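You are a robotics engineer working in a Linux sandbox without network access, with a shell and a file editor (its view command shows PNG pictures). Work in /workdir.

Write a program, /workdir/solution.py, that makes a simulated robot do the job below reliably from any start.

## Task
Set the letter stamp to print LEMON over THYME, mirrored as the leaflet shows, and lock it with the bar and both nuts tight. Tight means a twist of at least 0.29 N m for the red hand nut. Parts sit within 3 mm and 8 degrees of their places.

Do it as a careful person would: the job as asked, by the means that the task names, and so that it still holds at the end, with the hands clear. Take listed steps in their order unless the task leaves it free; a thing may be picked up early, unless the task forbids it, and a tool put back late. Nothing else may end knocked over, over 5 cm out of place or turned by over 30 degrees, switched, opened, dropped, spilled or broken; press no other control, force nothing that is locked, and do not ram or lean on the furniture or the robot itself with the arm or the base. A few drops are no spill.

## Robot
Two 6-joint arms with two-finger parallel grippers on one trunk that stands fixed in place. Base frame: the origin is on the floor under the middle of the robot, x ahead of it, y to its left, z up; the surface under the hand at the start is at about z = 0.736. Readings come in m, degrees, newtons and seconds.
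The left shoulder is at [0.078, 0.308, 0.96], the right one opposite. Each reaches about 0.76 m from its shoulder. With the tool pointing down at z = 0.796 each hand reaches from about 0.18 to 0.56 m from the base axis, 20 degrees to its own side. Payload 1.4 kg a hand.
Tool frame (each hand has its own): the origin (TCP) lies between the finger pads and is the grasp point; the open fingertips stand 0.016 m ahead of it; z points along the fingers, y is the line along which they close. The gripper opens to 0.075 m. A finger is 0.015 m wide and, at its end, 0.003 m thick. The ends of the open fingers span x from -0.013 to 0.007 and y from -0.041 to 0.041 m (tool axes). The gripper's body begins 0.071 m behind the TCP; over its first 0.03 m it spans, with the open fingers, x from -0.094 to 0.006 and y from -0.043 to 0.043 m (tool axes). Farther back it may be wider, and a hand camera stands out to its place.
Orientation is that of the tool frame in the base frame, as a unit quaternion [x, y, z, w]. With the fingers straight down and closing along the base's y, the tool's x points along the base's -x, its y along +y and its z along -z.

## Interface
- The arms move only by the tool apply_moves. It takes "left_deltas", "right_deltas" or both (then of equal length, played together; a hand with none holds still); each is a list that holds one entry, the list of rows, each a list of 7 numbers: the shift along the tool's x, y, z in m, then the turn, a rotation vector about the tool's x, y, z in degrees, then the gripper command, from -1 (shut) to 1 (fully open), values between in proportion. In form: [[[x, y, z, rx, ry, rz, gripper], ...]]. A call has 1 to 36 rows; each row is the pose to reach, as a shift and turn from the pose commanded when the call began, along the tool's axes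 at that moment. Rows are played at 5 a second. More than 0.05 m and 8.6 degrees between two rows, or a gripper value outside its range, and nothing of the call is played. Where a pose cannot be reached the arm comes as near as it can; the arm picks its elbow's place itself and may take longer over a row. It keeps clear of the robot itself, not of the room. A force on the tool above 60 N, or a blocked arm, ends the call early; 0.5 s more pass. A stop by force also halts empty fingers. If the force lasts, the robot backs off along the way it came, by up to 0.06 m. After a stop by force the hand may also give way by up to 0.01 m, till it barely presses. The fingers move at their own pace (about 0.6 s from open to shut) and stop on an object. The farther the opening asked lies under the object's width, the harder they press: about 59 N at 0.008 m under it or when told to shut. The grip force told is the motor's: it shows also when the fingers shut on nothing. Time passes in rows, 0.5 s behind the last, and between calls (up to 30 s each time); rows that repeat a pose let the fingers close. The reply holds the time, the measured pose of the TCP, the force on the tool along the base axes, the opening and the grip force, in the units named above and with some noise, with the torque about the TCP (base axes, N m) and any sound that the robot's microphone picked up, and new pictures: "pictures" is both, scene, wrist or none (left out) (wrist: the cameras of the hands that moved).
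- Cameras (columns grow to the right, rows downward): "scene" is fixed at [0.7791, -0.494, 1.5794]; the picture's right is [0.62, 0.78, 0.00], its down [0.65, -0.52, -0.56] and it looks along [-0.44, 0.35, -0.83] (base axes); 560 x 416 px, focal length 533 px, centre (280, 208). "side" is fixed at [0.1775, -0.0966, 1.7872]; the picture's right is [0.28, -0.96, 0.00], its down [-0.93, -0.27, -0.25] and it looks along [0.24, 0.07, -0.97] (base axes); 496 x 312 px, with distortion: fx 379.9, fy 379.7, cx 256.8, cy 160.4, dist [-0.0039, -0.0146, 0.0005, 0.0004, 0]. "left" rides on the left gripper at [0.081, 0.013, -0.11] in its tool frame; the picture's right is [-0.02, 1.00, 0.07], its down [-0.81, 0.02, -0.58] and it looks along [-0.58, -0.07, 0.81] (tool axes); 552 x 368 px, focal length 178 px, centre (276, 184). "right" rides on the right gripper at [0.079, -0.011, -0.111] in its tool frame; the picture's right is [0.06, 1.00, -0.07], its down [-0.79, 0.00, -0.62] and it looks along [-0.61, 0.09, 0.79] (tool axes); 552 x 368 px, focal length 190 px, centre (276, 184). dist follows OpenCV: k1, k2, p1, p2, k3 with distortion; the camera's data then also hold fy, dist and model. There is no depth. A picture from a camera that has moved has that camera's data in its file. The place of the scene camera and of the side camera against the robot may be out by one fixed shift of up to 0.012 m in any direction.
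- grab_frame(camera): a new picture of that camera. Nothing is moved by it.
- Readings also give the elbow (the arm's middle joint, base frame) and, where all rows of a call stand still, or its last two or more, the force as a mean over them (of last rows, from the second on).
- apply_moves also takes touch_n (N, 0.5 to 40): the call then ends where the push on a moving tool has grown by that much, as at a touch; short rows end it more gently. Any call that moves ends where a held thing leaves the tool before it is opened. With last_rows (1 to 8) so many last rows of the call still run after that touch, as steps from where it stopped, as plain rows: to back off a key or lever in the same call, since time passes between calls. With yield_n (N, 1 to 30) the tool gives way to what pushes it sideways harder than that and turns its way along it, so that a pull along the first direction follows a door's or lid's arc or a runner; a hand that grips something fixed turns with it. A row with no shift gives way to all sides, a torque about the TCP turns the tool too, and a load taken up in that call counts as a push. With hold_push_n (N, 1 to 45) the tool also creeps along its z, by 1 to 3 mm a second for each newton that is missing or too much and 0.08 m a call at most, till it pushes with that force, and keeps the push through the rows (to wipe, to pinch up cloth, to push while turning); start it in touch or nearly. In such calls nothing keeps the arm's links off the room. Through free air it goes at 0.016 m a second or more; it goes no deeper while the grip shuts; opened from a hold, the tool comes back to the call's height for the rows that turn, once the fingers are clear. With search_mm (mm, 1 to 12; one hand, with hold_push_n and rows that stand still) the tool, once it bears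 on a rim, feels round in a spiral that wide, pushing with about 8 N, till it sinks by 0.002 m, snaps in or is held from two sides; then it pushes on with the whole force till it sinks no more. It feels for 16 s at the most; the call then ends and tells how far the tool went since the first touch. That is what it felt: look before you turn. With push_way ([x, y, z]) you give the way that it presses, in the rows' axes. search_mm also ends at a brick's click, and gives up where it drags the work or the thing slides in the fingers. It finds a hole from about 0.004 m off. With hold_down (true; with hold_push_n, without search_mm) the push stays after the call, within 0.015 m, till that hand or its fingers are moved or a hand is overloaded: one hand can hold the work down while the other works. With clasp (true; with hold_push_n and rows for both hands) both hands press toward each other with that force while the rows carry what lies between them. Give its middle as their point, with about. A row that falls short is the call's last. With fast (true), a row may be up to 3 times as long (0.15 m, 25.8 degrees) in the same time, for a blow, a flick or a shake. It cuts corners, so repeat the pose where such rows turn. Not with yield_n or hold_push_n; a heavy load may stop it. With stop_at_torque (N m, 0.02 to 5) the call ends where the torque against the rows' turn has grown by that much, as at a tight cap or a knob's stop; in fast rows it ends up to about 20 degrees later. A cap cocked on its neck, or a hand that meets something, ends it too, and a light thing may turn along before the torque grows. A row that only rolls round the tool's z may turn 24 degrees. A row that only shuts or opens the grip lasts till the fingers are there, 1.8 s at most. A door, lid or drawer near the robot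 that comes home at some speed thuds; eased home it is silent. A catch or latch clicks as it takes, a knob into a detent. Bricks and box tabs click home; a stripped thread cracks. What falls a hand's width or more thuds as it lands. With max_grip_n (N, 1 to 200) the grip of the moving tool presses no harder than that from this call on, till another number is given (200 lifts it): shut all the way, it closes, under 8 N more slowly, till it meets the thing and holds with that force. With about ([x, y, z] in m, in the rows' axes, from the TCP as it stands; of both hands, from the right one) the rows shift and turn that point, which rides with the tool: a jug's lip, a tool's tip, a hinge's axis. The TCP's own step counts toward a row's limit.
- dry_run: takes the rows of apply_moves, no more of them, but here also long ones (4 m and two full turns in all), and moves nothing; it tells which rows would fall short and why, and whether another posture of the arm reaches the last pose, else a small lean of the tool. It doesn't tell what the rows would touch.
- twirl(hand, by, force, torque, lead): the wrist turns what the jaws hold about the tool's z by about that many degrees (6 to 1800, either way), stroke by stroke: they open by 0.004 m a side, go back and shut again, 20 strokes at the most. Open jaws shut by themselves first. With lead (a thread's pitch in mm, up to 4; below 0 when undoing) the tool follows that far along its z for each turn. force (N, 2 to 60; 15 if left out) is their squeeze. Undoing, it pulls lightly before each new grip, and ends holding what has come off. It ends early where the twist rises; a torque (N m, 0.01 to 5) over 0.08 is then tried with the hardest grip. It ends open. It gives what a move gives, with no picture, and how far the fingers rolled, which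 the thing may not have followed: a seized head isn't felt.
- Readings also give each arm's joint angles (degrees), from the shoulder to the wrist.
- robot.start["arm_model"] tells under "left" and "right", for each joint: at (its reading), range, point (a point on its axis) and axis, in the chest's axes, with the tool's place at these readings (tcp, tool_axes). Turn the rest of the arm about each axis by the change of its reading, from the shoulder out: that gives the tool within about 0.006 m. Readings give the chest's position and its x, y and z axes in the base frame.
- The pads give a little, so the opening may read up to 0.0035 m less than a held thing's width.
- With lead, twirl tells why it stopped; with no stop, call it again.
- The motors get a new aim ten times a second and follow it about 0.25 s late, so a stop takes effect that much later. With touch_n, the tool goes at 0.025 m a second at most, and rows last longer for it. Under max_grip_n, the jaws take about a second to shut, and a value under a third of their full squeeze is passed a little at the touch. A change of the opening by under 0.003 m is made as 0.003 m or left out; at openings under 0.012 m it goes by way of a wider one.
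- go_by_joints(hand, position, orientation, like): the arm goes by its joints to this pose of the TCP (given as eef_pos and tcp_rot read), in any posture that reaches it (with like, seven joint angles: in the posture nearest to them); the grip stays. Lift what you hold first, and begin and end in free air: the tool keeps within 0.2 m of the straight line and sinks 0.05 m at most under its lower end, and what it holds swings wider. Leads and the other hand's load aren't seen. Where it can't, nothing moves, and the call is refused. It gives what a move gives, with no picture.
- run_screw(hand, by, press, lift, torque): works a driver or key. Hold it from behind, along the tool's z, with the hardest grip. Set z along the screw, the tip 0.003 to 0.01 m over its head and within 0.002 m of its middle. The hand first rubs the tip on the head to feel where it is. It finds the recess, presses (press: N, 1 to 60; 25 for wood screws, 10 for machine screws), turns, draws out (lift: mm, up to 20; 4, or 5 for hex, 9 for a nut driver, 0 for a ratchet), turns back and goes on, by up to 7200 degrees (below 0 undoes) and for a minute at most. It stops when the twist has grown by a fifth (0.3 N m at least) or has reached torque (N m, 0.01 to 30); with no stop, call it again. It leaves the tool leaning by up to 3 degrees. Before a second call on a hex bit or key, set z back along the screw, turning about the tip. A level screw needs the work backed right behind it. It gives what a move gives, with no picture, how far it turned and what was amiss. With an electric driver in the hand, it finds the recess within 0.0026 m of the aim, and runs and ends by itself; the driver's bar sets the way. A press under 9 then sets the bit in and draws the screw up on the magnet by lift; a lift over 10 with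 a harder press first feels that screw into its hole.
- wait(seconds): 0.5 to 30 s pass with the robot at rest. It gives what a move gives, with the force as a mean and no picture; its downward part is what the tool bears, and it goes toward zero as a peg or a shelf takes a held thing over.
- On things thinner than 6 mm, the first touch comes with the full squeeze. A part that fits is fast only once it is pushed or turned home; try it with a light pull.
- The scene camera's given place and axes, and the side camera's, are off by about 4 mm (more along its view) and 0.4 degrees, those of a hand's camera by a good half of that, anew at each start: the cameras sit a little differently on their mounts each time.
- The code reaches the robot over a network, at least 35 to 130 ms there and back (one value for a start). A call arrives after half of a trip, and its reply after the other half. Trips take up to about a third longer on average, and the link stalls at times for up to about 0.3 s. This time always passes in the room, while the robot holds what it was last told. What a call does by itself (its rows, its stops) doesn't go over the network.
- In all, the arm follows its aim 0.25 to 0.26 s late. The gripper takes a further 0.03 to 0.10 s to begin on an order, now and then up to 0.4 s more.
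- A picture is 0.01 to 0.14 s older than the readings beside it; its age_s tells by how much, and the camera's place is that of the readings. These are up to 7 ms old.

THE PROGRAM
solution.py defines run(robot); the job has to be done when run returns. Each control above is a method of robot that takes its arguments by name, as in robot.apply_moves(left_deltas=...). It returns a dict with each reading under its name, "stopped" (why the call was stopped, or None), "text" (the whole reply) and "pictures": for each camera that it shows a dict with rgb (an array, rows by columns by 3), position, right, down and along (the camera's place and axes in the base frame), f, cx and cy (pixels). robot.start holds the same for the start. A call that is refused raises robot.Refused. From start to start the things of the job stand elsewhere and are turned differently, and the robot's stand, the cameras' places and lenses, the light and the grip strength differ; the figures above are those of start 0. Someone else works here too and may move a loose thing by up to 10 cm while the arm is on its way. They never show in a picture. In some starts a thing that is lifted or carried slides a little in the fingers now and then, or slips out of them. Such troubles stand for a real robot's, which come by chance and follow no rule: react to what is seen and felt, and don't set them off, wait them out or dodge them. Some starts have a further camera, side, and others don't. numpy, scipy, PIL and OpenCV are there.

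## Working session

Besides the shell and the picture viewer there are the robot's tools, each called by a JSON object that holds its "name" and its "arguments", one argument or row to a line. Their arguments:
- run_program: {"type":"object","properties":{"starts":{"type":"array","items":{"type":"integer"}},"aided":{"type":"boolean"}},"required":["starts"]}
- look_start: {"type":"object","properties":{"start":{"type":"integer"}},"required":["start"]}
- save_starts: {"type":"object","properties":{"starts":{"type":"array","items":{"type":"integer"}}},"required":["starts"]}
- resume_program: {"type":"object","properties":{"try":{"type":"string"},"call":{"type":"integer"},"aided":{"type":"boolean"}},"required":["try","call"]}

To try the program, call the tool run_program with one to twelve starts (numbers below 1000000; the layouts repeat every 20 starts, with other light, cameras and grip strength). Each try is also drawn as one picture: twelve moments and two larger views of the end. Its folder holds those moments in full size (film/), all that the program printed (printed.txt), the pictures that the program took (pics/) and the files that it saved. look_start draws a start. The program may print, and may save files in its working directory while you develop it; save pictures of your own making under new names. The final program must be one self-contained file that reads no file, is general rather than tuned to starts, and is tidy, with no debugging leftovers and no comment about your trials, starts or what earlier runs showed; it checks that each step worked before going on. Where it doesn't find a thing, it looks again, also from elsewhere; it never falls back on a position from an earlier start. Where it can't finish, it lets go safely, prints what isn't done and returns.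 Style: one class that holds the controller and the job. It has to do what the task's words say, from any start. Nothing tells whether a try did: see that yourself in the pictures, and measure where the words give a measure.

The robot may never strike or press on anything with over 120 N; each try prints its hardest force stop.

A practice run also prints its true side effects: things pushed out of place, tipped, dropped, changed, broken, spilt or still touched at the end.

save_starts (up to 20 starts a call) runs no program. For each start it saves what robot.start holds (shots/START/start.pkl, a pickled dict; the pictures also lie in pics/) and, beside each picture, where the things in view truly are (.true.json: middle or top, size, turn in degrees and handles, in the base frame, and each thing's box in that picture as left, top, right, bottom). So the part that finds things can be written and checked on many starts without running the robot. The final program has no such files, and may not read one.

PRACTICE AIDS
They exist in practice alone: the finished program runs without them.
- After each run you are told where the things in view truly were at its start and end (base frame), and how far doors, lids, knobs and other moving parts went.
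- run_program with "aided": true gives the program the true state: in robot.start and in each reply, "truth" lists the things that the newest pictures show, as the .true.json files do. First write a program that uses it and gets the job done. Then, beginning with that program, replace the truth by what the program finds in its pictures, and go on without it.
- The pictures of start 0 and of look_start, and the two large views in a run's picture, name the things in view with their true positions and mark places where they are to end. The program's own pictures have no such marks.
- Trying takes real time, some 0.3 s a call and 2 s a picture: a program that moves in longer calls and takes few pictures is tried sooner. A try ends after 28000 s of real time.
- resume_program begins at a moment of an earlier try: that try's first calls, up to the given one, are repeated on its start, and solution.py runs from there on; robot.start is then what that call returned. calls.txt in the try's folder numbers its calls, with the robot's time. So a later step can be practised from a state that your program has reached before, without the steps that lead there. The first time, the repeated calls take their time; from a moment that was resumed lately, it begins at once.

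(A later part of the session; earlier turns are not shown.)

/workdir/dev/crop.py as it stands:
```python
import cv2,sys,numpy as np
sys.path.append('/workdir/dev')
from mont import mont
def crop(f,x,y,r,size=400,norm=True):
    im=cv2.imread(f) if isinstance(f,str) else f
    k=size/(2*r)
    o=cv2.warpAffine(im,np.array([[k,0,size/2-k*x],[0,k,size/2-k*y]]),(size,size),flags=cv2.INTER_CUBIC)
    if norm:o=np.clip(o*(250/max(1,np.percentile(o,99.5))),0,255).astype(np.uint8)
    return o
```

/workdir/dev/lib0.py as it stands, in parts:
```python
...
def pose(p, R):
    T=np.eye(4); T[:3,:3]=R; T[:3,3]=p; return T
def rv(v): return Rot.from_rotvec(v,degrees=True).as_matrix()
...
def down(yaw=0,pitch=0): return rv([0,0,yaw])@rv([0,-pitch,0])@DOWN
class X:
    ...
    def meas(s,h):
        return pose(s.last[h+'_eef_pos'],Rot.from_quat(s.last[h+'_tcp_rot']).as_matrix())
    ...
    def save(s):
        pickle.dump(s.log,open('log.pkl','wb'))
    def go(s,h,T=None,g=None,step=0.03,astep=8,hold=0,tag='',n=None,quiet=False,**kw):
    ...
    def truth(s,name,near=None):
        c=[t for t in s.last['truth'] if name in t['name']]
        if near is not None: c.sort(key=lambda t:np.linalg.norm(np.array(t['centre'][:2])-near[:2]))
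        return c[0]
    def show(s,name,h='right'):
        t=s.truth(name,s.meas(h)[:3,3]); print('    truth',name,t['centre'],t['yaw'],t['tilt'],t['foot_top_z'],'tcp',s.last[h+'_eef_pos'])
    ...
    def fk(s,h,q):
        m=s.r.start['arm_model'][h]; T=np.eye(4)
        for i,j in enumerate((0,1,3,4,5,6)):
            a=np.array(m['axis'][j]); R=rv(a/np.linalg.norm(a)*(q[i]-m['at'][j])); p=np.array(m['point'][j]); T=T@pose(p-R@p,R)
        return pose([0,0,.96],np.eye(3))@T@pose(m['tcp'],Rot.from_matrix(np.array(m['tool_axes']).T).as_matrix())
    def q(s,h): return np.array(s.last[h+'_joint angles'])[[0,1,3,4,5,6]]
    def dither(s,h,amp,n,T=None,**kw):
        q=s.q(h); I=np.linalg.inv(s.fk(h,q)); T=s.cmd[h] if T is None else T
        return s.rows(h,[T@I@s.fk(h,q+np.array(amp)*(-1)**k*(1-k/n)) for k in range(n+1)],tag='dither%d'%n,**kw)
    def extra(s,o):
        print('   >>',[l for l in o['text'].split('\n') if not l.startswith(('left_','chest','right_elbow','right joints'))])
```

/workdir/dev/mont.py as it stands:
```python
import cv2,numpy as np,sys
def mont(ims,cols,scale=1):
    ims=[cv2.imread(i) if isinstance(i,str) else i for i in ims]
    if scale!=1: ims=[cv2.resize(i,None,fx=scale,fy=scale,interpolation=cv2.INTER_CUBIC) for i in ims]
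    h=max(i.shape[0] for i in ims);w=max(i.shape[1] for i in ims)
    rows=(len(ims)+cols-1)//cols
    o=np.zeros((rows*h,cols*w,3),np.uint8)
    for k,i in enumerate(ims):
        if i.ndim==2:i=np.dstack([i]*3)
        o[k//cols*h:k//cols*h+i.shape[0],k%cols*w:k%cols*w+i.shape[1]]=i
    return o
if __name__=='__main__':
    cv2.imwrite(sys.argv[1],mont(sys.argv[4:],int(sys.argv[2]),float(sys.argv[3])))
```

View /workdir/dev/a.png

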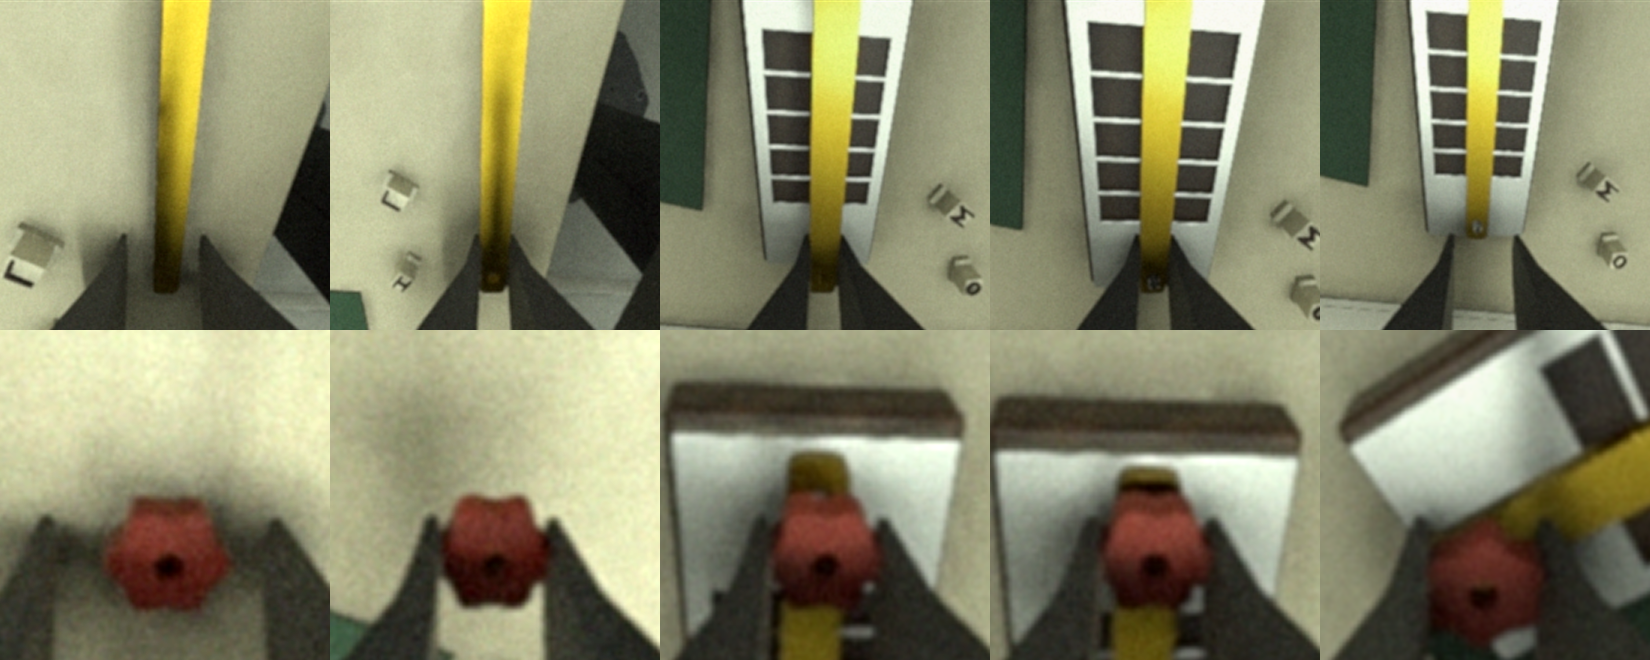

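```bash
cd /workdir && sed -n 30,38p runs/006_start0/calls.txt; grep ">>" runs/006_start0/printed.txt | head -1; cat > dev/e4.py <<'E'
def run(robot):
    x=X(robot)
    try:
        h='right'
        print([k for k in robot.start if not k.startswith(('left','right'))])
        C=np.array([0.3828,-0.1804,0.792]); x.cmd[h]=pose(C,down(13)); x.g[h]=-1
        def st():
            o=x.last; n=x.truth('nut',C); s=x.truth('stamp block')
            print('  t',o['t'],'q6',o[h+'_joint angles'][6],'tq',o[h+'_torque'],'op',o[h+'_opening'],'F',o[h+'_ft_force'],'nut',n['foot_top_z'],n['centre'],n['yaw'],'st',s['centre'][:2],s['yaw'],o['stopped'],[l for l in o['text'].split('\n') if 'sound' in l or 'heard' in l])
        x.go(h,g=0,hold=1,quiet=True); st()
        yaw=103
        for k in range(12):
            n=x.truth('nut',C); C=np.array(n['centre'])+[-0.0005,0.002,0.009]
            yaw=(n['yaw']+30-70)%60+70
            x.go(h,pose(C,down(yaw-90)),astep=20,fast=True,quiet=True)
            x.go(h,pose(C,down(yaw)),astep=20,fast=True,quiet=True)
            x.go(h,g=-1,quiet=True); st()
            x.go(h,pose(C,down(yaw-179)),astep=8.5,quiet=True); st()
    finally:
        x.save()
E
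cat dev/lib0.py dev/e4.py > solution.py
```

```text
30 70.8 s apply_moves
31 73.8 s apply_moves
32 76.8 s apply_moves
33 79.8 s apply_moves
34 79.9 s grab_frame
35 109.1 s twirl
36 109.2 s grab_frame
37 133.5 s twirl
38 133.6 s grab_frame
   >> ['t: 109.1', 'right_eef_pos: [0.3918, -0.1772, 0.7911]', 'right_tcp_rot: [0.787, 0.617, 0.005, -0.007]', 'right_ft_force: [-5.1, -0.3, -0.6]', 'right_torque: [0.11, -0.11, -0.02]', 'right_opening: 0.0232', 'right_grasp_force: 15.1', 'right_joint angles: [13.5, 26.9, 0.0, 117.8, 35.2, 89.0, 117.3]', 'fingers rolled: 93.0', 'strokes: 5', 'stopped: the arm has no room for the strokes']
```

{"name": "resume_program", "arguments": {
  "try": "006_start0",
  "call": 33,
  "aided": true
}}

```text
start 0: the program ran to its end; ended at 190 s after 49 calls; force stops 0; side effects: ls nut1 is still touched; picture: runs/007_start0/film.png
truly, at the start (base frame, m): letter stamp block middle [0.448, -0.168, 0.759], turned 13.0 degrees; letter l block middle [0.328, -0.05, 0.752], turned 63.0 degrees; letter e block middle [0.446, 0.005, 0.752], turned -38.0 degrees; letter m block middle [0.471, -0.073, 0.752], turned 161.0 degrees; letter o block middle [0.52, -0.031, 0.752], turned 110.0 degrees; letter n block middle [0.423, 0.264, 0.756], turned 131.0 degrees; letter t block middle [0.41, -0.036, 0.752], turned -160.0 degrees; letter h block middle [0.328, 0.016, 0.752], turned -36.0 degrees; letter y block middle [0.556, 0.106, 0.752], turned -44.0 degrees; letter m block middle [0.509, -0.432, 0.752], turned -114.0 degrees; letter e block middle [0.339, -0.328, 0.752], turned 88.0 degrees; brass lock bar middle [0.266, -0.101, 0.74], turned -86.0 degrees; red hand nut middle [0.418, 0.339, 0.742], turned 141.0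 degrees; red hand nut middle [0.277, -0.267, 0.742], turned 25.0 degrees; short type mat middle [0.446, -0.315, 0.738], turned -90.0 degrees; letter r block middle [0.48, 0.185, 0.756], turned -88.0 degrees
truly, at the end (base frame, m): letter stamp block middle [0.461, -0.168, 0.759], turned 11.0 degrees; letter l block middle [0.328, -0.05, 0.752], turned 63.0 degrees; letter e block middle [0.446, 0.005, 0.752], turned -38.0 degrees; letter m block middle [0.471, -0.073, 0.752], turned 161.0 degrees; letter o block middle [0.52, -0.031, 0.752], turned 110.0 degrees; letter n block middle [0.423, 0.264, 0.756], turned 131.0 degrees; letter t block middle [0.41, -0.036, 0.752], turned -160.0 degrees; letter h block middle [0.328, 0.016, 0.752], turned -36.0 degrees; letter y block middle [0.556, 0.106, 0.752], turned -44.0 degrees; letter m block middle [0.509, -0.432, 0.752], turned -114.0 degrees; letter e block middle [0.339, -0.328, 0.752], turned 88.0 degrees; brass lock bar middle [0.461, -0.168, 0.77], turned -170.0 degrees; red hand nut middle [0.418, 0.339, 0.742], turned 141.0 degrees; red hand nut middle [0.353, -0.213, 0.791], turned -166.0 degrees; short type mat middle [0.446, -0.315, 0.738], turned -90.0 degrees; letter a block middle [0.41, 0.135, 0.756], turned -95.0 degrees
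.5, 2.8, -3.0] nut [0.782, 0.796] [0.371, -0.184, 0.789] -151.0 st [0.461, -0.168] 11.0 None []
  t 121.4 q6 -90.0 tq [0.02, 0.04, -0.08] op 0.0224 F [3.8, 1.6, -2.7] nut [0.782, 0.794] [0.368, -0.184, 0.788] 29.0 st [0.461, -0.168] 11.0 None []
  t 126.4 q6 71.5 tq [0.01, 0.08, 0.02] op 0.0224 F [5.5, 2.2, -3.3] nut [0.782, 0.796] [0.369, -0.185, 0.789] -147.0 st [0.461, -0.168] 11.0 None []
  t 130.6 q6 -93.8 tq [-0.02, 0.07, -0.03] op 0.0224 F [3.2, 2.1, -2.6] nut [0.782, 0.794] [0.366, -0.184, 0.788] 33.0 st [0.461, -0.168] 11.0 None []
  t 135.6 q6 67.7 tq [-0.01, 0.08, 0.04] op 0.0224 F [5.7, 2.1, -1.3] nut [0.783, 0.796] [0.367, -0.187, 0.789] -143.0 st [0.461, -0.168] 11.0 None []
  t 140.0 q6 -98.2 tq [-0.04, 0.08, -0.07] op 0.0224 F [4.1, 1.5, -3.1] nut [0.782, 0.795] [0.364, -0.187, 0.788] 37.0 st [0.461, -0.168] 11.0 None []
  t 145.0 q6 63.7 tq [0.01, 0.06, 0.03] op 0.0224 F [5.8, 1.2, -3.0] nut [0.783, 0.797] [0.365, -0.189, 0.79] -139.0 st [0.461, -0.168] 11.0 None []
  t 148.5 q6 -44.4 tq [-0.05, 0.01, -0.06] op 0.0224 F [6.8, 3.2, -2.7] nut [0.783, 0.796] [0.364, -0.188, 0.79] -19.0 st [0.461, -0.168] 11.0 None []
  t 153.5 q6 116.2 tq [-0.06, 0.07, 0.09] op 0.0224 F [5.6, 0.6, -2.8] nut [0.783, 0.797] [0.363, -0.194, 0.79] 167.0 st [0.461, -0.168] 11.0 None []
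  t 157.5 q6 -54.3 tq [-0.09, 0.06, -0.07] op 0.0224 F [5.4, 3.2, -3.2] nut [0.784, 0.796] [0.364, -0.197, 0.79] -10.0 st [0.461, -0.168] 11.0 None []
  t 162.5 q6 108.4 tq [-0.03, 0.04, 0.04] op 0.0224 F [5.7, -0.5, -2.4] nut [0.783, 0.797] [0.36, -0.2, 0.79] 174.0 st [0.461, -0.168] 11.0 None []
  t 166.5 q6 -61.5 tq [-0.06, 0.04, -0.05] op 0.0224 F [4.5, 2.7, -2.0] nut [0.784, 0.797] [0.36, -0.203, 0.79] -3.0 st [0.461, -0.168] 11.0 None []
  t 171.6 q6 100.3 tq [-0.05, 0.08, 0.06] op 0.0224 F [5.0, 0.9, -2.5] nut [0.783, 0.797] [0.357, -0.205, 0.79] -179.0 st [0.461, -0.168] 11.0 None []
  t 175.6 q6 -68.5 tq [-0.04, 0.06, -0.04] op 0.0224 F [5.1, 2.3, -2.5] nut [0.784, 0.796] [0.357, -0.208, 0.79] 4.0 st [0.461, -0.168] 11.0 None []
  t 180.6 q6 92.4 tq [-0.03, 0.07, 0.08] op 0.0224 F [5.2, 1.0, -2.1] nut [0.785, 0.798] [0.354, -0.209, 0.791] -172.0 st [0.461, -0.168] 11.0 None []
  t 184.7 q6 -76.0 tq [-0.06, 0.03, -0.08] op 0.0224 F [5.6, 2.1, -1.7] nut [0.785, 0.798] [0.354, -0.212, 0.792] 11.0 st [0.461, -0.168] 11.0 None []
  t 189.7 q6 84.6 tq [-0.02, 0.04, 0.06] op 0.0224 F [4.4, 1.3, -2.2] nut [0.784, 0.798] [0.352, -0.213, 0.791] -165.0 st [0.461, -0.168] 11.0 None []
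```

```bash
cd /workdir && head -5 runs/007_start0/printed.txt | cut -c1-220; python3 - <<'E'
s=open('dev/e4.py').read()
s=s.replace("""            x.go(h,pose(C,down(yaw-90)),astep=20""","""            x.go(h,g=0.1,quiet=True)
            x.go(h,pose(C,down(yaw-90)),astep=20""").replace("[-0.0005,0.002,0.009]","[0.000,0.002,0.007]")
open('dev/e4.py','w').write(s)
E
cat dev/lib0.py dev/e4.py > solution.py
```

```text
['stopped', 'text', 't', 'chest position', 'chest axes', 'truth', 'pictures', 'arm_model']
  t 81.8 q6 6.6 tq [-0.01, 0.03, 0.0] op 0.0372 F [0.0, -1.3, 0.1] nut [0.779, 0.791] [0.382, -0.183, 0.785] 13.0 st [0.447, -0.168] 13.0 None []
  t 85.2 q6 -74.9 tq [0.0, -0.12, -0.05] op 0.0224 F [2.4, 1.1, 1.1] nut [0.779, 0.791] [0.38, -0.183, 0.785] 13.0 st [0.445, -0.168] 13.0 None []
  t 90.3 q6 87.2 tq [-0.11, -0.02, 0.06] op 0.0224 F [3.7, 2.3, 2.6] nut [0.781, 0.795] [0.382, -0.18, 0.788] -163.0 st [0.451, -0.169] 10.0 None []
  t 94.3 q6 -78.2 tq [0.01, 0.05, -0.07] op 0.0224 F [4.9, 2.7, -1.5] nut [0.782, 0.794] [0.379, -0.18, 0.788] 17.0 st [0.45, -0.168] 10.0 None []
```

{"name": "resume_program", "arguments": {
  "try": "006_start0",
  "call": 33,
  "aided": true
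}}

```text
start 0: the program ran to its end; ended at 203 s after 61 calls; force stops 0; side effects: none; picture: runs/008_start0/film.png
truly, at the start (base frame, m): letter stamp block middle [0.448, -0.168, 0.759], turned 13.0 degrees; letter l block middle [0.328, -0.05, 0.752], turned 63.0 degrees; letter e block middle [0.446, 0.005, 0.752], turned -38.0 degrees; letter m block middle [0.471, -0.073, 0.752], turned 161.0 degrees; letter o block middle [0.52, -0.031, 0.752], turned 110.0 degrees; letter n block middle [0.423, 0.264, 0.756], turned 131.0 degrees; letter t block middle [0.41, -0.036, 0.752], turned -160.0 degrees; letter h block middle [0.328, 0.016, 0.752], turned -36.0 degrees; letter y block middle [0.556, 0.106, 0.752], turned -44.0 degrees; letter m block middle [0.509, -0.432, 0.752], turned -114.0 degrees; letter e block middle [0.339, -0.328, 0.752], turned 88.0 degrees; brass lock bar middle [0.266, -0.101, 0.74], turned -86.0 degrees; red hand nut middle [0.418, 0.339, 0.742], turned 141.0 degrees; red hand nut middle [0.277, -0.267, 0.742], turned 25.0 degrees; short type mat middle [0.446, -0.315, 0.738], turned -90.0 degrees; letter r block middle [0.48, 0.185, 0.756], turned -88.0 degrees
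truly, at the end (base frame, m): letter stamp block middle [0.457, -0.149, 0.759], turned -30.0 degrees; letter l block middle [0.328, -0.05, 0.752], turned 63.0 degrees; letter e block middle [0.446, 0.005, 0.752], turned -38.0 degrees; letter m block middle [0.471, -0.073, 0.752], turned 161.0 degrees; letter o block middle [0.52, -0.031, 0.752], turned 110.0 degrees; letter n block middle [0.423, 0.264, 0.756], turned 131.0 degrees; letter t block middle [0.41, -0.036, 0.752], turned -160.0 degrees; letter h block middle [0.328, 0.016, 0.752], turned -36.0 degrees; letter y block middle [0.556, 0.106, 0.752], turned -44.0 degrees; letter m block middle [0.509, -0.432, 0.752], turned -114.0 degrees; letter e block middle [0.339, -0.328, 0.752], turned 88.0 degrees; brass lock bar middle [0.457, -0.149, 0.77], turned 150.0 degrees; red hand nut middle [0.418, 0.339, 0.742], turned 141.0 degrees; red hand nut middle [0.399, -0.115, 0.784], turned -24.0 degrees; short type mat middle [0.446, -0.316, 0.738], turned -91.0 degrees; letter stamp leaflet middle [0.723, -0.104, 0.877], turned -85.0 degrees
9.4 q6 47.1 tq [-0.02, 0.08, 0.01] op 0.0 F [7.2, 1.4, -3.3] nut [0.778, 0.79] [0.399, -0.115, 0.784] -24.0 st [0.457, -0.149] -30.0 None []
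  t 124.7 q6 -117.2 tq [0.0, 0.08, -0.07] op 0.0 F [4.6, 2.7, -1.7] nut [0.778, 0.79] [0.399, -0.115, 0.784] -24.0 st [0.457, -0.149] -30.0 None []
  t 129.7 q6 47.2 tq [-0.01, 0.06, 0.05] op 0.0 F [6.1, 0.7, -1.9] nut [0.778, 0.79] [0.399, -0.115, 0.784] -24.0 st [0.457, -0.149] -30.0 None []
  t 135.0 q6 -117.1 tq [-0.01, 0.07, -0.03] op 0.0 F [4.7, 2.4, -2.2] nut [0.778, 0.79] [0.399, -0.115, 0.784] -24.0 st [0.457, -0.149] -30.0 None []
  t 140.0 q6 47.0 tq [0.04, 0.05, 0.03] op 0.0 F [6.5, 1.7, -2.8] nut [0.778, 0.79] [0.399, -0.115, 0.784] -24.0 st [0.457, -0.149] -30.0 None []
  t 145.7 q6 -117.1 tq [0.01, 0.07, -0.04] op 0.0 F [5.4, 1.7, -2.6] nut [0.778, 0.79] [0.399, -0.115, 0.784] -24.0 st [0.457, -0.149] -30.0 None []
  t 150.7 q6 47.1 tq [-0.02, 0.09, 0.04] op 0.0 F [6.5, 0.7, -1.8] nut [0.778, 0.79] [0.399, -0.115, 0.784] -24.0 st [0.457, -0.149] -30.0 None []
  t 155.9 q6 -117.2 tq [0.02, 0.05, -0.05] op 0.0 F [1.1, 1.6, -3.6] nut [0.778, 0.79] [0.399, -0.115, 0.784] -24.0 st [0.457, -0.149] -30.0 None []
  t 161.1 q6 47.1 tq [0.0, 0.05, 0.04] op 0.0 F [5.5, 1.9, -2.3] nut [0.778, 0.79] [0.399, -0.115, 0.784] -24.0 st [0.457, -0.149] -30.0 None []
  t 166.3 q6 -117.1 tq [0.01, 0.08, -0.06] op 0.0 F [0.5, 0.4, -1.3] nut [0.778, 0.79] [0.399, -0.115, 0.784] -24.0 st [0.457, -0.149] -30.0 None []
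  t 171.3 q6 47.2 tq [0.0, 0.06, 0.03] op 0.0 F [6.5, 1.3, -3.2] nut [0.778, 0.79] [0.399, -0.115, 0.784] -24.0 st [0.457, -0.149] -30.0 None []
  t 177.2 q6 -117.2 tq [0.02, 0.06, -0.09] op 0.0 F [0.1, 0.0, -2.6] nut [0.778, 0.79] [0.399, -0.115, 0.784] -24.0 st [0.457, -0.149] -30.0 None []
  t 182.3 q6 47.2 tq [0.02, 0.06, 0.07] op 0.0 F [6.4, 1.5, -1.4] nut [0.778, 0.79] [0.399, -0.115, 0.784] -24.0 st [0.457, -0.149] -30.0 None []
  t 187.4 q6 -117.1 tq [0.0, 0.06, -0.06] op 0.0 F [-0.5, 0.9, -1.6] nut [0.778, 0.79] [0.399, -0.115, 0.784] -24.0 st [0.457, -0.149] -30.0 None []
  t 192.5 q6 47.2 tq [0.01, 0.03, 0.0] op 0.0 F [6.0, 1.0, -2.4] nut [0.778, 0.79] [0.399, -0.115, 0.784] -24.0 st [0.457, -0.149] -30.0 None []
  t 197.8 q6 -116.9 tq [-0.03, 0.05, -0.02] op 0.0 F [5.4, 2.2, -2.6] nut [0.778, 0.79] [0.399, -0.115, 0.784] -24.0 st [0.457, -0.149] -30.0 None []
  t 202.8 q6 47.1 tq [0.0, 0.07, 0.01] op 0.0 F [5.8, 1.1, -2.5] nut [0.778, 0.79] [0.399, -0.115, 0.784] -24.0 st [0.457, -0.149] -30.0 None []
```

```bash
cd /workdir && head -10 runs/008_start0/printed.txt | cut -c1-220
```

```text
['stopped', 'text', 't', 'chest position', 'chest axes', 'truth', 'pictures', 'arm_model']
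  t 81.8 q6 6.6 tq [-0.01, 0.03, 0.0] op 0.0372 F [0.0, -1.3, 0.1] nut [0.779, 0.791] [0.382, -0.183, 0.785] 13.0 st [0.447, -0.168] 13.0 None []
  t 86.7 q6 -74.9 tq [0.0, -0.13, -0.06] op 0.0224 F [5.8, 2.4, 0.7] nut [0.779, 0.791] [0.38, -0.181, 0.785] 13.0 st [0.445, -0.167] 13.0 None []
  t 91.8 q6 87.3 tq [0.15, -0.22, 0.14] op 0.0224 F [6.5, 2.5, 0.3] nut [0.779, 0.791] [0.389, -0.183, 0.785] -164.0 st [0.455, -0.188] -4.0 None []
  t 97.5 q6 -78.5 tq [-0.1, 0.07, -0.11] op 0.0224 F [5.5, 2.3, -1.0] nut [0.778, 0.79] [0.386, -0.181, 0.784] -165.0 st [0.453, -0.186] -5.0 None []
  t 102.6 q6 83.5 tq [0.12, -0.45, 0.07] op 0.0224 F [5.2, 1.7, -0.2] nut [0.778, 0.79] [0.397, -0.185, 0.784] 20.0 st [0.464, -0.19] -4.0 None []
  t 108.2 q6 -83.1 tq [0.0, 0.15, -0.11] op 0.0196 F [5.6, 2.4, -0.6] nut [0.778, 0.79] [0.388, -0.165, 0.784] 5.0 st [0.454, -0.176] -10.0 None []
  t 109.9 q6 -60.4 tq [-0.03, -0.01, -0.11] op 0.0 F [-1.8, -0.5, 0.6] nut [0.778, 0.79] [0.399, -0.115, 0.784] -24.0 st [0.457, -0.149] -30.0 stopped in row 4 (right hand): the held thing left the tool; the commanded po
  t 114.4 q6 -117.2 tq [0.0, 0.07, -0.05] op 0.0 F [1.5, 1.6, -1.3] nut [0.778, 0.79] [0.399, -0.115, 0.784] -24.0 st [0.457, -0.149] -30.0 None []
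  t 119.4 q6 47.1 tq [-0.02, 0.08, 0.01] op 0.0 F [7.2, 1.4, -3.3] nut [0.778, 0.79] [0.399, -0.115, 0.784] -24.0 st [0.457, -0.149] -30.0 None []
```

```bash
cd /workdir && cat > dev/k1.py <<'E'
exec(open('dev/lib0.py').read())
np.set_printoptions(precision=4,suppress=True,linewidth=200)
L=pickle.load(open('runs/003_start0/log.pkl','rb'))
class R: start=L[0]
x=X(R)
E=[]
for l in L:
    if 't' not in l: continue
    x.last=l; D=np.linalg.inv(x.fk('right',x.q('right')))@x.meas('right'); E.append([*D[:3,3]*1000,*Rot.from_matrix(D[:3,:3]).as_rotvec(degrees=True)])
print(np.abs(E).max(0))
for s in (0,7):
  R.start=pickle.load(open(f'shots/{s}/start.pkl','rb'))
  for h in('left','right'):
    m=R.start['arm_model'][h]; T=np.eye(4); q=[0,0,90,90,90,0]
    out=[]
    for i,j in enumerate((0,1,3,4,5,6)):
        a=np.array(m['axis'][j]); p=np.array(m['point'][j]); out.append([*(T[:3,:3]@p+T[:3,3]),*T[:3,:3]@a])
        Rr=rv(a/np.linalg.norm(a)*(q[i]-m['at'][j])); T=T@pose(p-Rr@p,Rr)
    if s==0 or h=='right': print(np.array(out)); print(x.fk(h,q)[:3])
L=pickle.load(open('runs/008_start0/log.pkl','rb'))
print({l['stopped'] for l in L})
E
python3 dev/k1.py
cat > dev/e5.py <<'E'
def run(robot):
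    x=X(robot)
    try:
        h='right'
        A=[.5,.5,.5,1.5,1.5,2]
        def at(v):
            t=x.truth('stamp block'); return np.array([*t['centre'][:2],0])+rv([0,0,t['yaw']])@v+[-0.001,0.002,0],t['yaw']
        for v,dy,pitch,g in (([-0.067,0,0.785],0,0,-.4),([-0.067,0,0.783],0,25,-.4),([-0.067,0,0.785],90,0,-.4),([0,0.0156,0.777],90,0,.55)):
            C,yaw=at(v)
            x.go(h,pose(C+[0,0,.04],down(yaw+dy,pitch)),g=g,quiet=True)
            x.dither(h,A,8)
            x.go(h,pose(C,down(yaw+dy,pitch)),step=.008,hold=1,pictures='both')
            x.go(h,g=-1); x.show('stamp block')
            x.go(h,pose(C+[0,0,.05],down(yaw+dy,pitch)),step=.01,quiet=True)
            x.dither(h,A,8,pictures='both'); x.show('stamp block')
            x.go(h,pose(C+[-0.02,-0.005,0],down(yaw+dy,pitch)),step=.008,hold=1,quiet=True)
            x.go(h,g=g,quiet=True)
            x.go(h,pose(C+[-0.02,-0.005,.05],down(yaw+dy,pitch)),quiet=True); x.show('stamp block')
        x.go(h,pose([0.38,0.02,0.90],down(0)),g=-.6,quiet=True)
        l='left'
        x.go(l,pose([0.38,0.12,0.95],down(-80,30)),quiet=True,pictures='both')
        x.go(l,pose([0.39,0.09,0.90],down(-85,45)),pictures='both')
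        o=robot.go_by_joints(hand='right',position=[0.3,-0.3,0.9],orientation=list(Rot.from_matrix(down(-100)).as_quat())); x.extra(o)
        o=robot.go_by_joints(hand='right',position=[0.3,-0.3,0.9],orientation=list(Rot.from_matrix(down(100)).as_quat())); x.extra(o)
        o=robot.go_by_joints(hand='right',position=[0.3,-0.3,0.9],orientation=list(Rot.from_matrix(down(100)).as_quat())); x.extra(o)
    finally:
        x.save()
E
cat dev/lib0.py dev/e5.py > solution.py
```

```text
[0.851  0.6027 0.6223 0.1303 0.2252 0.1829]
[[ 0.06    0.3    -0.0409  0.      0.     -1.    ]
 [ 0.08    0.2999  0.      0.0001  1.      0.    ]
 [ 0.08    0.3     0.264   0.0001  1.     -0.    ]
 [ 0.325   0.3     0.3239  0.0001  1.     -0.    ]
 [ 0.3645  0.3     0.25    1.     -0.0001 -0.0002]
 [ 0.325   0.3     0.2146  0.0002  0.      1.    ]]
[[-1.      0.     -0.0002  0.281 ]
 [ 0.      1.     -0.      0.3   ]
 [ 0.0002 -0.     -1.      1.0437]]
[[ 0.06   -0.3    -0.0409  0.      0.      1.    ]
 [ 0.08   -0.3     0.      0.0001  1.      0.    ]
 [ 0.08   -0.2999  0.264   0.0001  1.      0.    ]
 [ 0.325  -0.3     0.324   0.0001  1.      0.    ]
 [ 0.3645 -0.3     0.25   -1.      0.0001 -0.0001]
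 [ 0.325  -0.3     0.2147  0.0001  0.     -1.    ]]
[[-1.      0.      0.0001  0.281 ]
 [ 0.      1.      0.0001 -0.3   ]
 [-0.0001  0.0001 -1.      1.0437]]
[[ 0.06   -0.3    -0.0409  0.      0.      1.    ]
 [ 0.08   -0.3     0.      0.0001  1.      0.    ]
 [ 0.08   -0.2999  0.264   0.0001  1.      0.    ]
 [ 0.325  -0.3     0.324   0.0001  1.      0.    ]
 [ 0.3645 -0.3     0.25   -1.      0.0001  0.    ]
 [ 0.325  -0.3     0.2147  0.      0.0001 -1.0001]]
[[-1.      0.0001  0.      0.281 ]
 [ 0.0001  1.      0.0001 -0.3   ]
 [-0.      0.0001 -1.      1.0437]]
{None, 'stopped in row 4 (right hand): the held thing left the tool; the commanded pose is now the measured one'}
```

{"name": "run_program", "arguments": {
  "starts": [0],
  "aided": true
}}

```text
start 0: the program ran to its end; ended at 78 s after 42 calls; force stops 0; side effects: none; picture: runs/009_start0/film.png
truly, at the start (base frame, m): letter stamp block middle [0.448, -0.168, 0.759], turned 13.0 degrees; letter l block middle [0.328, -0.05, 0.752], turned 63.0 degrees; letter e block middle [0.446, 0.005, 0.752], turned -38.0 degrees; letter m block middle [0.471, -0.073, 0.752], turned 161.0 degrees; letter o block middle [0.52, -0.031, 0.752], turned 110.0 degrees; letter n block middle [0.423, 0.264, 0.756], turned 131.0 degrees; letter t block middle [0.41, -0.036, 0.752], turned -160.0 degrees; letter h block middle [0.328, 0.016, 0.752], turned -36.0 degrees; letter y block middle [0.556, 0.106, 0.752], turned -44.0 degrees; letter m block middle [0.509, -0.432, 0.752], turned -114.0 degrees; letter e block middle [0.339, -0.328, 0.752], turned 88.0 degrees; brass lock bar middle [0.266, -0.101, 0.74], turned -86.0 degrees; red hand nut middle [0.418, 0.339, 0.742],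 turned 141.0 degrees; red hand nut middle [0.277, -0.267, 0.742], turned 25.0 degrees; short type mat middle [0.446, -0.315, 0.738], turned -90.0 degrees; letter r block middle [0.48, 0.185, 0.756], turned -88.0 degrees
truly, at the end (base frame, m): letter stamp block middle [0.373, -0.194, 0.761], turned 9.0 degrees; letter l block middle [0.328, -0.05, 0.752], turned 63.0 degrees; letter e block middle [0.446, 0.005, 0.752], turned -38.0 degrees; letter m block middle [0.471, -0.073, 0.752], turned 161.0 degrees; letter o block middle [0.52, -0.031, 0.752], turned 110.0 degrees; letter n block middle [0.423, 0.264, 0.756], turned 131.0 degrees; letter t block middle [0.41, -0.036, 0.752], turned -160.0 degrees; letter h block middle [0.328, 0.016, 0.752], turned -36.0 degrees; letter y block middle [0.556, 0.106, 0.752], turned -44.0 degrees; letter m block middle [0.509, -0.432, 0.752], turned -114.0 degrees; letter e block middle [0.339, -0.328, 0.752], turned 88.0 degrees; brass lock bar middle [0.266, -0.101, 0.74], turned -86.0 degrees; red hand nut middle [0.418, 0.339, 0.742], turned 141.0 degrees; red hand nut middle [0.277, -0.267, 0.742], turned 25.0 degrees; letter a block middle [0.41, 0.135, 0.756], turned -95.0 degrees; long type mat middle [0.445, 0.16, 0.738], turned -90.0 degrees
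3497, -0.188, 0.8341]
20 dither8 right t 38.0 cmd [ 349.7 -190.3  825. ] err [-0.2  0.   0. ] [-0.2 -0.  -0.1] F [-4.4, -2.8, 0.9] 
21  right t 40.0 cmd [ 349.7 -190.3  785. ] err [-1.3 -0.4  1.3] [-0.2  0.2 -0.1] F [-2.9, -1.3, 2.2] op 0.0224 0.1 
22  right t 41.0 cmd [ 349.7 -190.3  785. ] err [-0.4 -0.4  1. ] [-0.2 -0.1 -0.1] F [3.5, 2.4, 2.7] op 0.0044 58.9 
    truth stamp block [0.417, -0.183, 0.759] 8.0 0 [0.736, 0.782] tcp [0.3493, -0.1907, 0.786]
24 dither8 right t 45.4 cmd [ 349.7 -190.3  835. ] err [-3.7  0.3 -1.7] [0.2 1.1 0. ] F [-2.3, -0.1, -3.2] 
    truth stamp block [0.411, -0.182, 0.802] 8.0 3 [0.774, 0.83] tcp [0.346, -0.19, 0.8333]
    truth stamp block [0.394, -0.188, 0.761] 9.0 3 [0.736, 0.786] tcp [0.3343, -0.1931, 0.8318]
29 dither8 right t 54.0 cmd [ 390.6 -170.6  817. ] err [-1.2 -0.6 -1.1] [-0.2  0.1 -0.1] F [4.4, 2.9, -1.2] 
30  right t 56.0 cmd [ 390.6 -170.6  777. ] err [ 0.1 -0.4  3. ] [-0.2 -0.  -0.2] F [-0.3, 0.1, 2.5] op 0.0584 0.1 
31  right t 57.6 cmd [ 390.6 -170.6  777. ] err [ 0.1 -0.2  2.9] [-0.1 -0.1 -0.2] F [-0.9, 0.2, 4.2] op 0.0472 58.9 
    truth stamp block [0.394, -0.188, 0.761] 9.0 3 [0.736, 0.786] tcp [0.3907, -0.1708, 0.7799]
33 dither8 right t 61.8 cmd [ 390.6 -170.6  827. ] err [-1.8  0.4 -3.3] [ 0.4  0.5 -0.1] F [6.2, 3.1, -3.7] 
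    truth stamp block [0.392, -0.187, 0.804] 9.0 2 [0.778, 0.829] tcp [0.3888, -0.1702, 0.8237]
    truth stamp block [0.373, -0.194, 0.761] 9.0 3 [0.736, 0.786] tcp [0.373, -0.1742, 0.824]
39  left t 74.0 cmd [390.  90. 900.] err [-6.4  9.5 -2.8] [2.4 1.8 1.3] F [-0.6, -0.8, 2.8] op 0.0752 0.1 
   >> ['t: 75.7', 'right_eef_pos: [0.2951, -0.2994, 0.9]', 'right_tcp_rot: [0.759, 0.651, -0.008, -0.006]', 'right_ft_force: [3.7, -0.8, 0.6]', 'right_torque: [-0.03, 0.04, 0.08]', 'right_opening: 0.0156', 'right_grasp_force: 0.0', 'right_joint angles: [-10.5, -4.6, 0.0, 127.5, 58.3, 90.3, 88.2]']
   >> ['t: 77.6', 'right_eef_pos: [0.2968, -0.3012, 0.9001]', 'right_tcp_rot: [0.75, -0.662, -0.001, 0.003]', 'right_ft_force: [2.2, 0.4, 0.0]', 'right_torque: [-0.04, 0.07, -0.08]', 'right_opening: 0.0156', 'right_grasp_force: 0.0', 'right_joint angles: [10.5, -4.7, 0.0, 127.7, 57.4, 90.2, -86.6]']
   >> ['t: 78.4', 'right_eef_pos: [0.2983, -0.3012, 0.9]', 'right_tcp_rot: [0.762, -0.647, -0.001, 0.004]', 'right_ft_force: [2.7, -0.4, 0.2]', 'right_torque: [-0.02, 0.03, -0.06]', 'right_opening: 0.0156', 'right_grasp_force: 0.1', 'right_joint angles: [10.5, -4.7, 0.0, 127.7, 57.4, 90.2, -88.8]']
```

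```bash
cd /workdir && head -14 runs/009_start0/printed.txt | cut -c1-150; python3 -c "
import sys,glob;sys.path.append('dev')
from crop import *
F=sorted(glob.glob('runs/009_start0/pics/*_left.png'))[1:]
cv2.imwrite('dev/a.png',mont([crop(F[0],275,150,130,500),crop('shots/10/pics/000_scene.png',270,80,110,500),crop('shots/18/pics/000_scene.png',180,140,110,500)],3))"
```

```text
2 dither8 right t 4.2 cmd [ 381.7 -181.1  825. ] err [0.1 0.8 0.1] [-0.1 -0.1 -0.1] F [1.4, -0.7, 0.7] 
3  right t 6.2 cmd [ 381.7 -181.1  785. ] err [-0.4  0.3  2.2] [-0.1  0.1 -0.3] F [-0.5, -0.1, 3.1] op 0.022 0.1 
4  right t 7.2 cmd [ 381.7 -181.1  785. ] err [-0.2  0.2  2.2] [-0.1  0.1 -0.3] F [-0.4, 0.5, 4.1] op 0.0044 58.6 
    truth stamp block [0.448, -0.168, 0.759] 13.0 0 [0.736, 0.782] tcp [0.3815, -0.1809, 0.7872]
6 dither8 right t 11.6 cmd [ 381.7 -181.1  835. ] err [ 1.5  0.3 -1.7] [ 0.2 -0.3 -0.1] F [7.1, 3.3, -2.6] 
    truth stamp block [0.442, -0.175, 0.784] 7.0 18 [0.736, 0.832] tcp [0.3832, -0.1808, 0.8333]
    truth stamp block [0.432, -0.179, 0.759] 8.0 0 [0.736, 0.782] tcp [0.3652, -0.185, 0.8319]
11 dither8 right t 20.5 cmd [ 364.7 -186.3  823. ] err [-1.4  0.1 -0.1] [-0.1  0.3 -0. ] F [-0.8, -0.9, -1.5] 
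12  right t 22.3 cmd [ 364.7 -186.3  783. ] err [-1.2  0.3  2.4] [-0.1  0.3 -0. ] F [-0.5, -0.3, 7.1] op 0.022 0.0 
13  right t 23.3 cmd [ 364.7 -186.3  783. ] err [0.2 1.  2.5] [ 0.1  0.  -0.1] F [-3.3, -1.8, 7.4] op 0.0044 58.8 
    truth stamp block [0.436, -0.177, 0.759] 8.0 0 [0.736, 0.782] tcp [0.3649, -0.1853, 0.7855]
15 dither8 right t 27.5 cmd [ 364.7 -186.3  833. ] err [-9.1 -2.4 -4.1] [-0.6  2.2 -0. ] F [0.0, 0.0, -5.3] 
    truth stamp block [0.424, -0.181, 0.797] 8.0 4 [0.769, 0.826] tcp [0.3556, -0.1887, 0.8289]
    truth stamp block [0.417, -0.183, 0.759] 8.0 0 [0.736, 0.782] tcp [0.3497, -0.188, 0.8341]
```

View /workdir/dev/a.png

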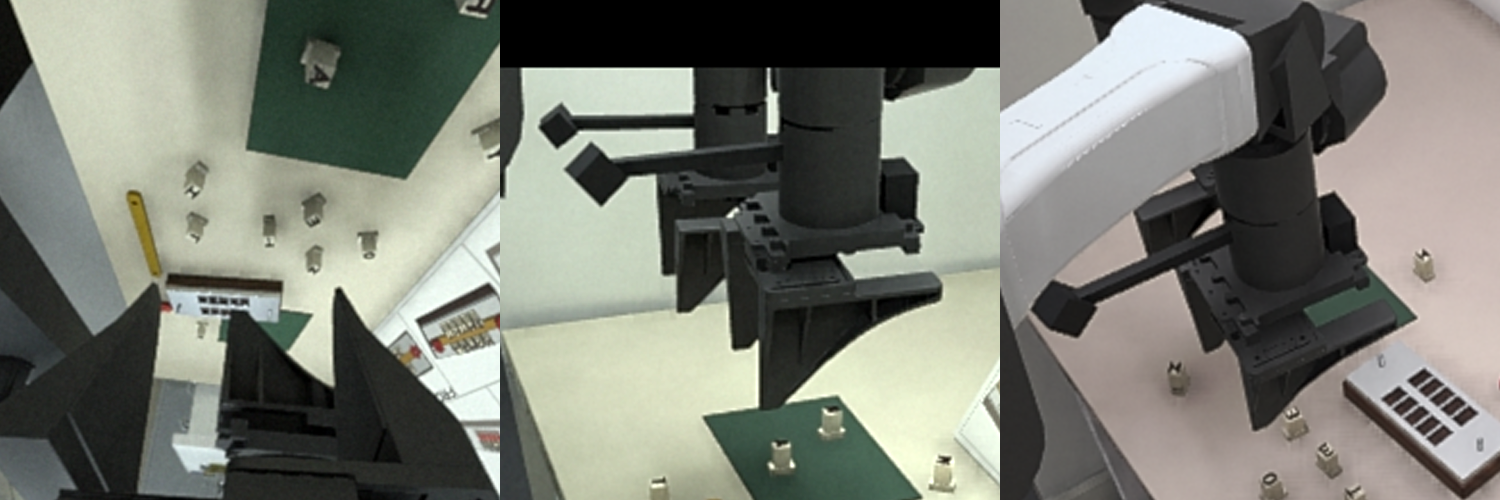

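```bash
cd /workdir && mkdir -p src && cat > src/p1_geom.py <<'E'
"""Sets the letter stamp: two rows of type, the lock bar and both hand nuts.

Lengths are in metres and angles in degrees; the parts' shapes are in millimetres at nominal size.
"""
from functools import lru_cache
from itertools import product
from types import SimpleNamespace

import cv2
import numpy as np
from scipy import ndimage
from scipy.optimize import least_squares
from scipy.spatial.transform import Rotation

# ---------------------------------------------------------------- poses


def turn(axis, angle):
    """Turn about axis 0, 1 or 2 as a 4x4 pose; an array of angles gives an array of poses."""
    angle = np.radians(angle)
    i, j = (axis + 1) % 3, (axis + 2) % 3
    pose = np.tile(np.eye(4), np.shape(angle) + (1, 1))
    pose[..., i, i] = pose[..., j, j] = np.cos(angle)
    pose[..., j, i] = np.sin(angle)
    pose[..., i, j] = -np.sin(angle)
    return pose


def shift(x=0.0, y=0.0, z=0.0):
    """Shift as a 4x4 pose; arrays give an array of poses."""
    offset = np.stack(np.broadcast_arrays(x, y, z), -1)
    pose = np.tile(np.eye(4), offset.shape[:-1] + (1, 1))
    pose[..., :3, 3] = offset
    return pose


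def from_vector(vector):
    """Pose from a shift and a rotation vector."""
    pose = np.eye(4)
    pose[:3, 3] = vector[:3]
    pose[:3, :3] = cv2.Rodrigues(np.radians(np.asarray(vector[3:6], float)))[0]
    return pose


def to_vector(pose):
    """Shift and rotation vector of a pose."""
    spin = Rotation.from_matrix(pose[..., :3, :3]).as_rotvec(degrees=True)
    return np.concatenate([pose[..., :3, 3], spin], -1)


def apply(pose, points):
    return np.asarray(points) @ pose[:3, :3].T + pose[:3, 3]


def heading(vector):
    return np.degrees(np.arctan2(vector[1], vector[0]))


def wrap(angle, period=360.0):
    return (angle + period / 2) % period - period / 2


inv = np.linalg.inv
norm = np.linalg.norm
DOWN = turn(1, 180)

# ---------------------------------------------------------------- the arms

HANDS = ("left", "right")
ARM_BASE = {"left": np.array([0.06, 0.3, 0.96]), "right": np.array([0.06, -0.3, 0.96])}
SHOULDER, UPPER_ARM, FOREARM, WRIST, TOOL = 0.02, 0.264, (0.245, 0.06), 0.074, (0.044, 0.1663)
JOINT_LOW = np.array([-100, -60, 28, -84, 20, -114])
JOINT_HIGH = np.array([100, 112, 168, 85, 160, 114])


def forward(hand, joints):
    """Tool poses for joint angles, both arms counted with the signs of the right one."""
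    q = np.moveaxis(np.asarray(joints, float), -1, 0)
    return (shift(*ARM_BASE[hand]) @ turn(2, q[0]) @ shift(SHOULDER) @ turn(1, q[1])
            @ shift(z=UPPER_ARM) @ turn(1, q[2] - 90) @ shift(FOREARM[0], 0, FOREARM[1])
            @ turn(1, q[3] - 90) @ shift(z=-WRIST) @ turn(0, 90 - q[4]) @ turn(2, -q[5])
            @ shift(-TOOL[0], 0, -TOOL[1]) @ DOWN)


def inverse(hand, poses):
    """Joint angles for tool poses; out of reach, the elbow comes out straight."""
    x, y, z, tcp = (np.moveaxis(poses[..., :3, k], -1, 0) for k in range(4))
    wrist = [tcp[k] - TOOL[1] * z[k] - TOOL[0] * x[k] - ARM_BASE[hand][k] for k in range(3)]
    swing = np.arctan2(wrist[1], wrist[0])
    c, s = np.cos(swing), np.sin(swing)
    pitch = np.arctan2(-z[0] * c - z[1] * s, -z[2])
    lean = np.arcsin(np.clip(z[0] * s - z[1] * c, -1, 1))
    ahead = np.array([c * np.cos(pitch), s * np.cos(pitch), -np.sin(pitch)])
    roll = np.arctan2((y * ahead).sum(0), -(x * ahead).sum(0))
    out = np.hypot(wrist[0], wrist[1]) + WRIST * np.sin(pitch) - SHOULDER
    up = wrist[2] + WRIST * np.cos(pitch)
    lower = np.hypot(*FOREARM)
    bend = np.arccos(np.clip((out**2 + up**2 - UPPER_ARM**2 - lower**2) / (2 * UPPER_ARM * lower), -1, 1))
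    shoulder = np.arctan2(out, up) - np.arctan2(lower * np.sin(bend), UPPER_ARM + lower * np.cos(bend))
    elbow = bend + np.arctan2(FOREARM[1], FOREARM[0])
    return np.degrees(np.stack([swing, shoulder, elbow, pitch - shoulder - elbow + np.pi, lean + np.pi / 2, roll], -1))


def within_limits(joints):
    return ((joints > JOINT_LOW) & (joints < JOINT_HIGH)).all(-1)

E
cat > dev/e6.py <<'E'
import pickle
def run(robot):
    rng=np.random.default_rng(1)
    log=[dict(robot.start,tag='start')]
    def meas(o,h):
        T=shift(*o[h+'_eef_pos']);T[:3,:3]=Rotation.from_quat(o[h+'_tcp_rot']).as_matrix();return T
    cmd={h:meas(robot.start,h) for h in HANDS}
    def go(h,T,g=1.,tag='',pic=True,hold=1):
        q0,q1=inverse(h,cmd[h]),inverse(h,T)
        for n in range(1,35):
            k=np.arange(n+1)[:,None]/n
            P=forward(h,q0+(q1-q0)*k)
            P[:,2,3]=np.maximum(P[:,2,3],cmd[h][2,3]+(T[2,3]-cmd[h][2,3])*k[:,0])
            d=to_vector(inv(P[:-1])@P[1:])
            if norm(d[:,:3],axis=1).max()<.05 and norm(d[:,3:],axis=1).max()<18: break
        rows=[[*map(float,v),g] for v in to_vector(inv(cmd[h])@P[1:])]
        o=robot.apply_moves(**{h+'_deltas':[rows+rows[-1:]*hold]},fast=True,**({'pictures':'wrist'} if pic else {}))
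        cmd[h]=meas(o,h) if o['stopped'] else T
        if o['stopped']: print(o['stopped'])
        log.append(dict(o,tag=tag,hand=h,cmd=T))
    tr=robot.start['truth']
    S=np.array([t for t in tr if 'stamp block' in t['name']][0]['centre'])
    park={h:shift(.28,ARM_BASE[h][1]*1.4,.96)@DOWN for h in HANDS}
    def view(h,P,yaws,hgt,xmax,leans=(0,10,20,30)):
        r=heading(P-ARM_BASE[h])
        for back in np.arange(0,.4,.02):
          for lean in leans:
            for yaw in yaws:
                R=turn(2,r)@turn(1,-lean)@turn(2,yaw)@DOWN
                c=apply(R,[.082,0,-.11]); d=apply(R,[-np.sin(.3),0,np.cos(.3)])
                t=(c[2]+hgt)/-d[2]; p=P-(c+t*d); p[:2]-=back*np.array([np.cos(np.radians(r)),np.sin(np.radians(r))])
                T=shift(*p)@R
                if p[0]<xmax and apply(T,[.1,0,-.11])[0]>.17 and p[0]>.22 and within_limits(inverse(h,T)): return T
    try:
        for h in HANDS: go(h,park[h],tag='park')
        for c in robot.start['pictures']:
            if c not in HANDS: log.append(dict(robot.grab_frame(camera=c),tag='fixed'))
        for h in HANDS:
            sg=1 if h=='left' else -1
            for y in (.42,.27,.12):
                T=view(h,np.array([S[0]-.04,y*sg,.76]),[0],.14,S[0]+.05)
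                go(h,T,tag='survey')
            for yaw,hgt,ls in ((0,.12,(0,10,20)),(-50,.07,(0,10,20)),(-100,.07,(0,10,20)),(0,.08,(25,)),(50,.07,(0,10,20)),(100,.1,(0,10,20))):
                T=view(h,S,[yaw],hgt,S[0]+.07,ls)
                if T is not None: go(h,T,tag='stamp')
            th=[t for t in tr if 'mat' not in t['name'] and 'stamp' not in t['name'] and t['centre'][1]*sg>=0]
            for t in sorted(th,key=lambda t:abs(t['centre'][1])):
                P=np.array([*t['centre'][:2],S[2]+.008])
                T=view(h,P,[rng.uniform(-70,70),0,80,-80],rng.uniform(.055,.07),max(S[0]+.07,P[0]-.01))
                if T is not None: go(h,T,g=float(rng.choice([1,1,.2])),tag=t['name'])
            go(h,shift(z=.04)@cmd[h],pic=False,hold=0) if within_limits(inverse(h,shift(z=.04)@cmd[h])) else 0
            go(h,park[h],pic=False,hold=0)
    finally:
        pickle.dump(log,open('log.pkl','wb'))
E
cat src/p1_geom.py dev/e6.py > solution.py; python3 - <<'E'
exec(open('src/p1_geom.py').read())
import pickle
d=pickle.load(open('shots/0/start.pkl','rb'))
for h in HANDS:
    T=shift(*d[h+'_eef_pos']);T[:3,:3]=Rotation.from_quat(d[h+'_tcp_rot']).as_matrix()
    print(inverse(h,T).round(1),d[h+'_joint angles'])
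q=np.random.uniform([-50,0,40,0,60,-100],[50,60,120,80,120,100],(100,6))
print(abs(inverse('left',forward('left',q))-q).max())
E
```

```text
[ 23.4   5.6 103.8  71.1  89.4  23. ] [-23.4, 5.6, 0.0, 103.8, 71.1, 90.6, -23.0]
[ 6.   9.4 98.7 71.5 89.6  5.4] [6.0, 9.4, 0.0, 98.6, 71.6, 89.6, 5.5]
2.4158453015843406e-13
```

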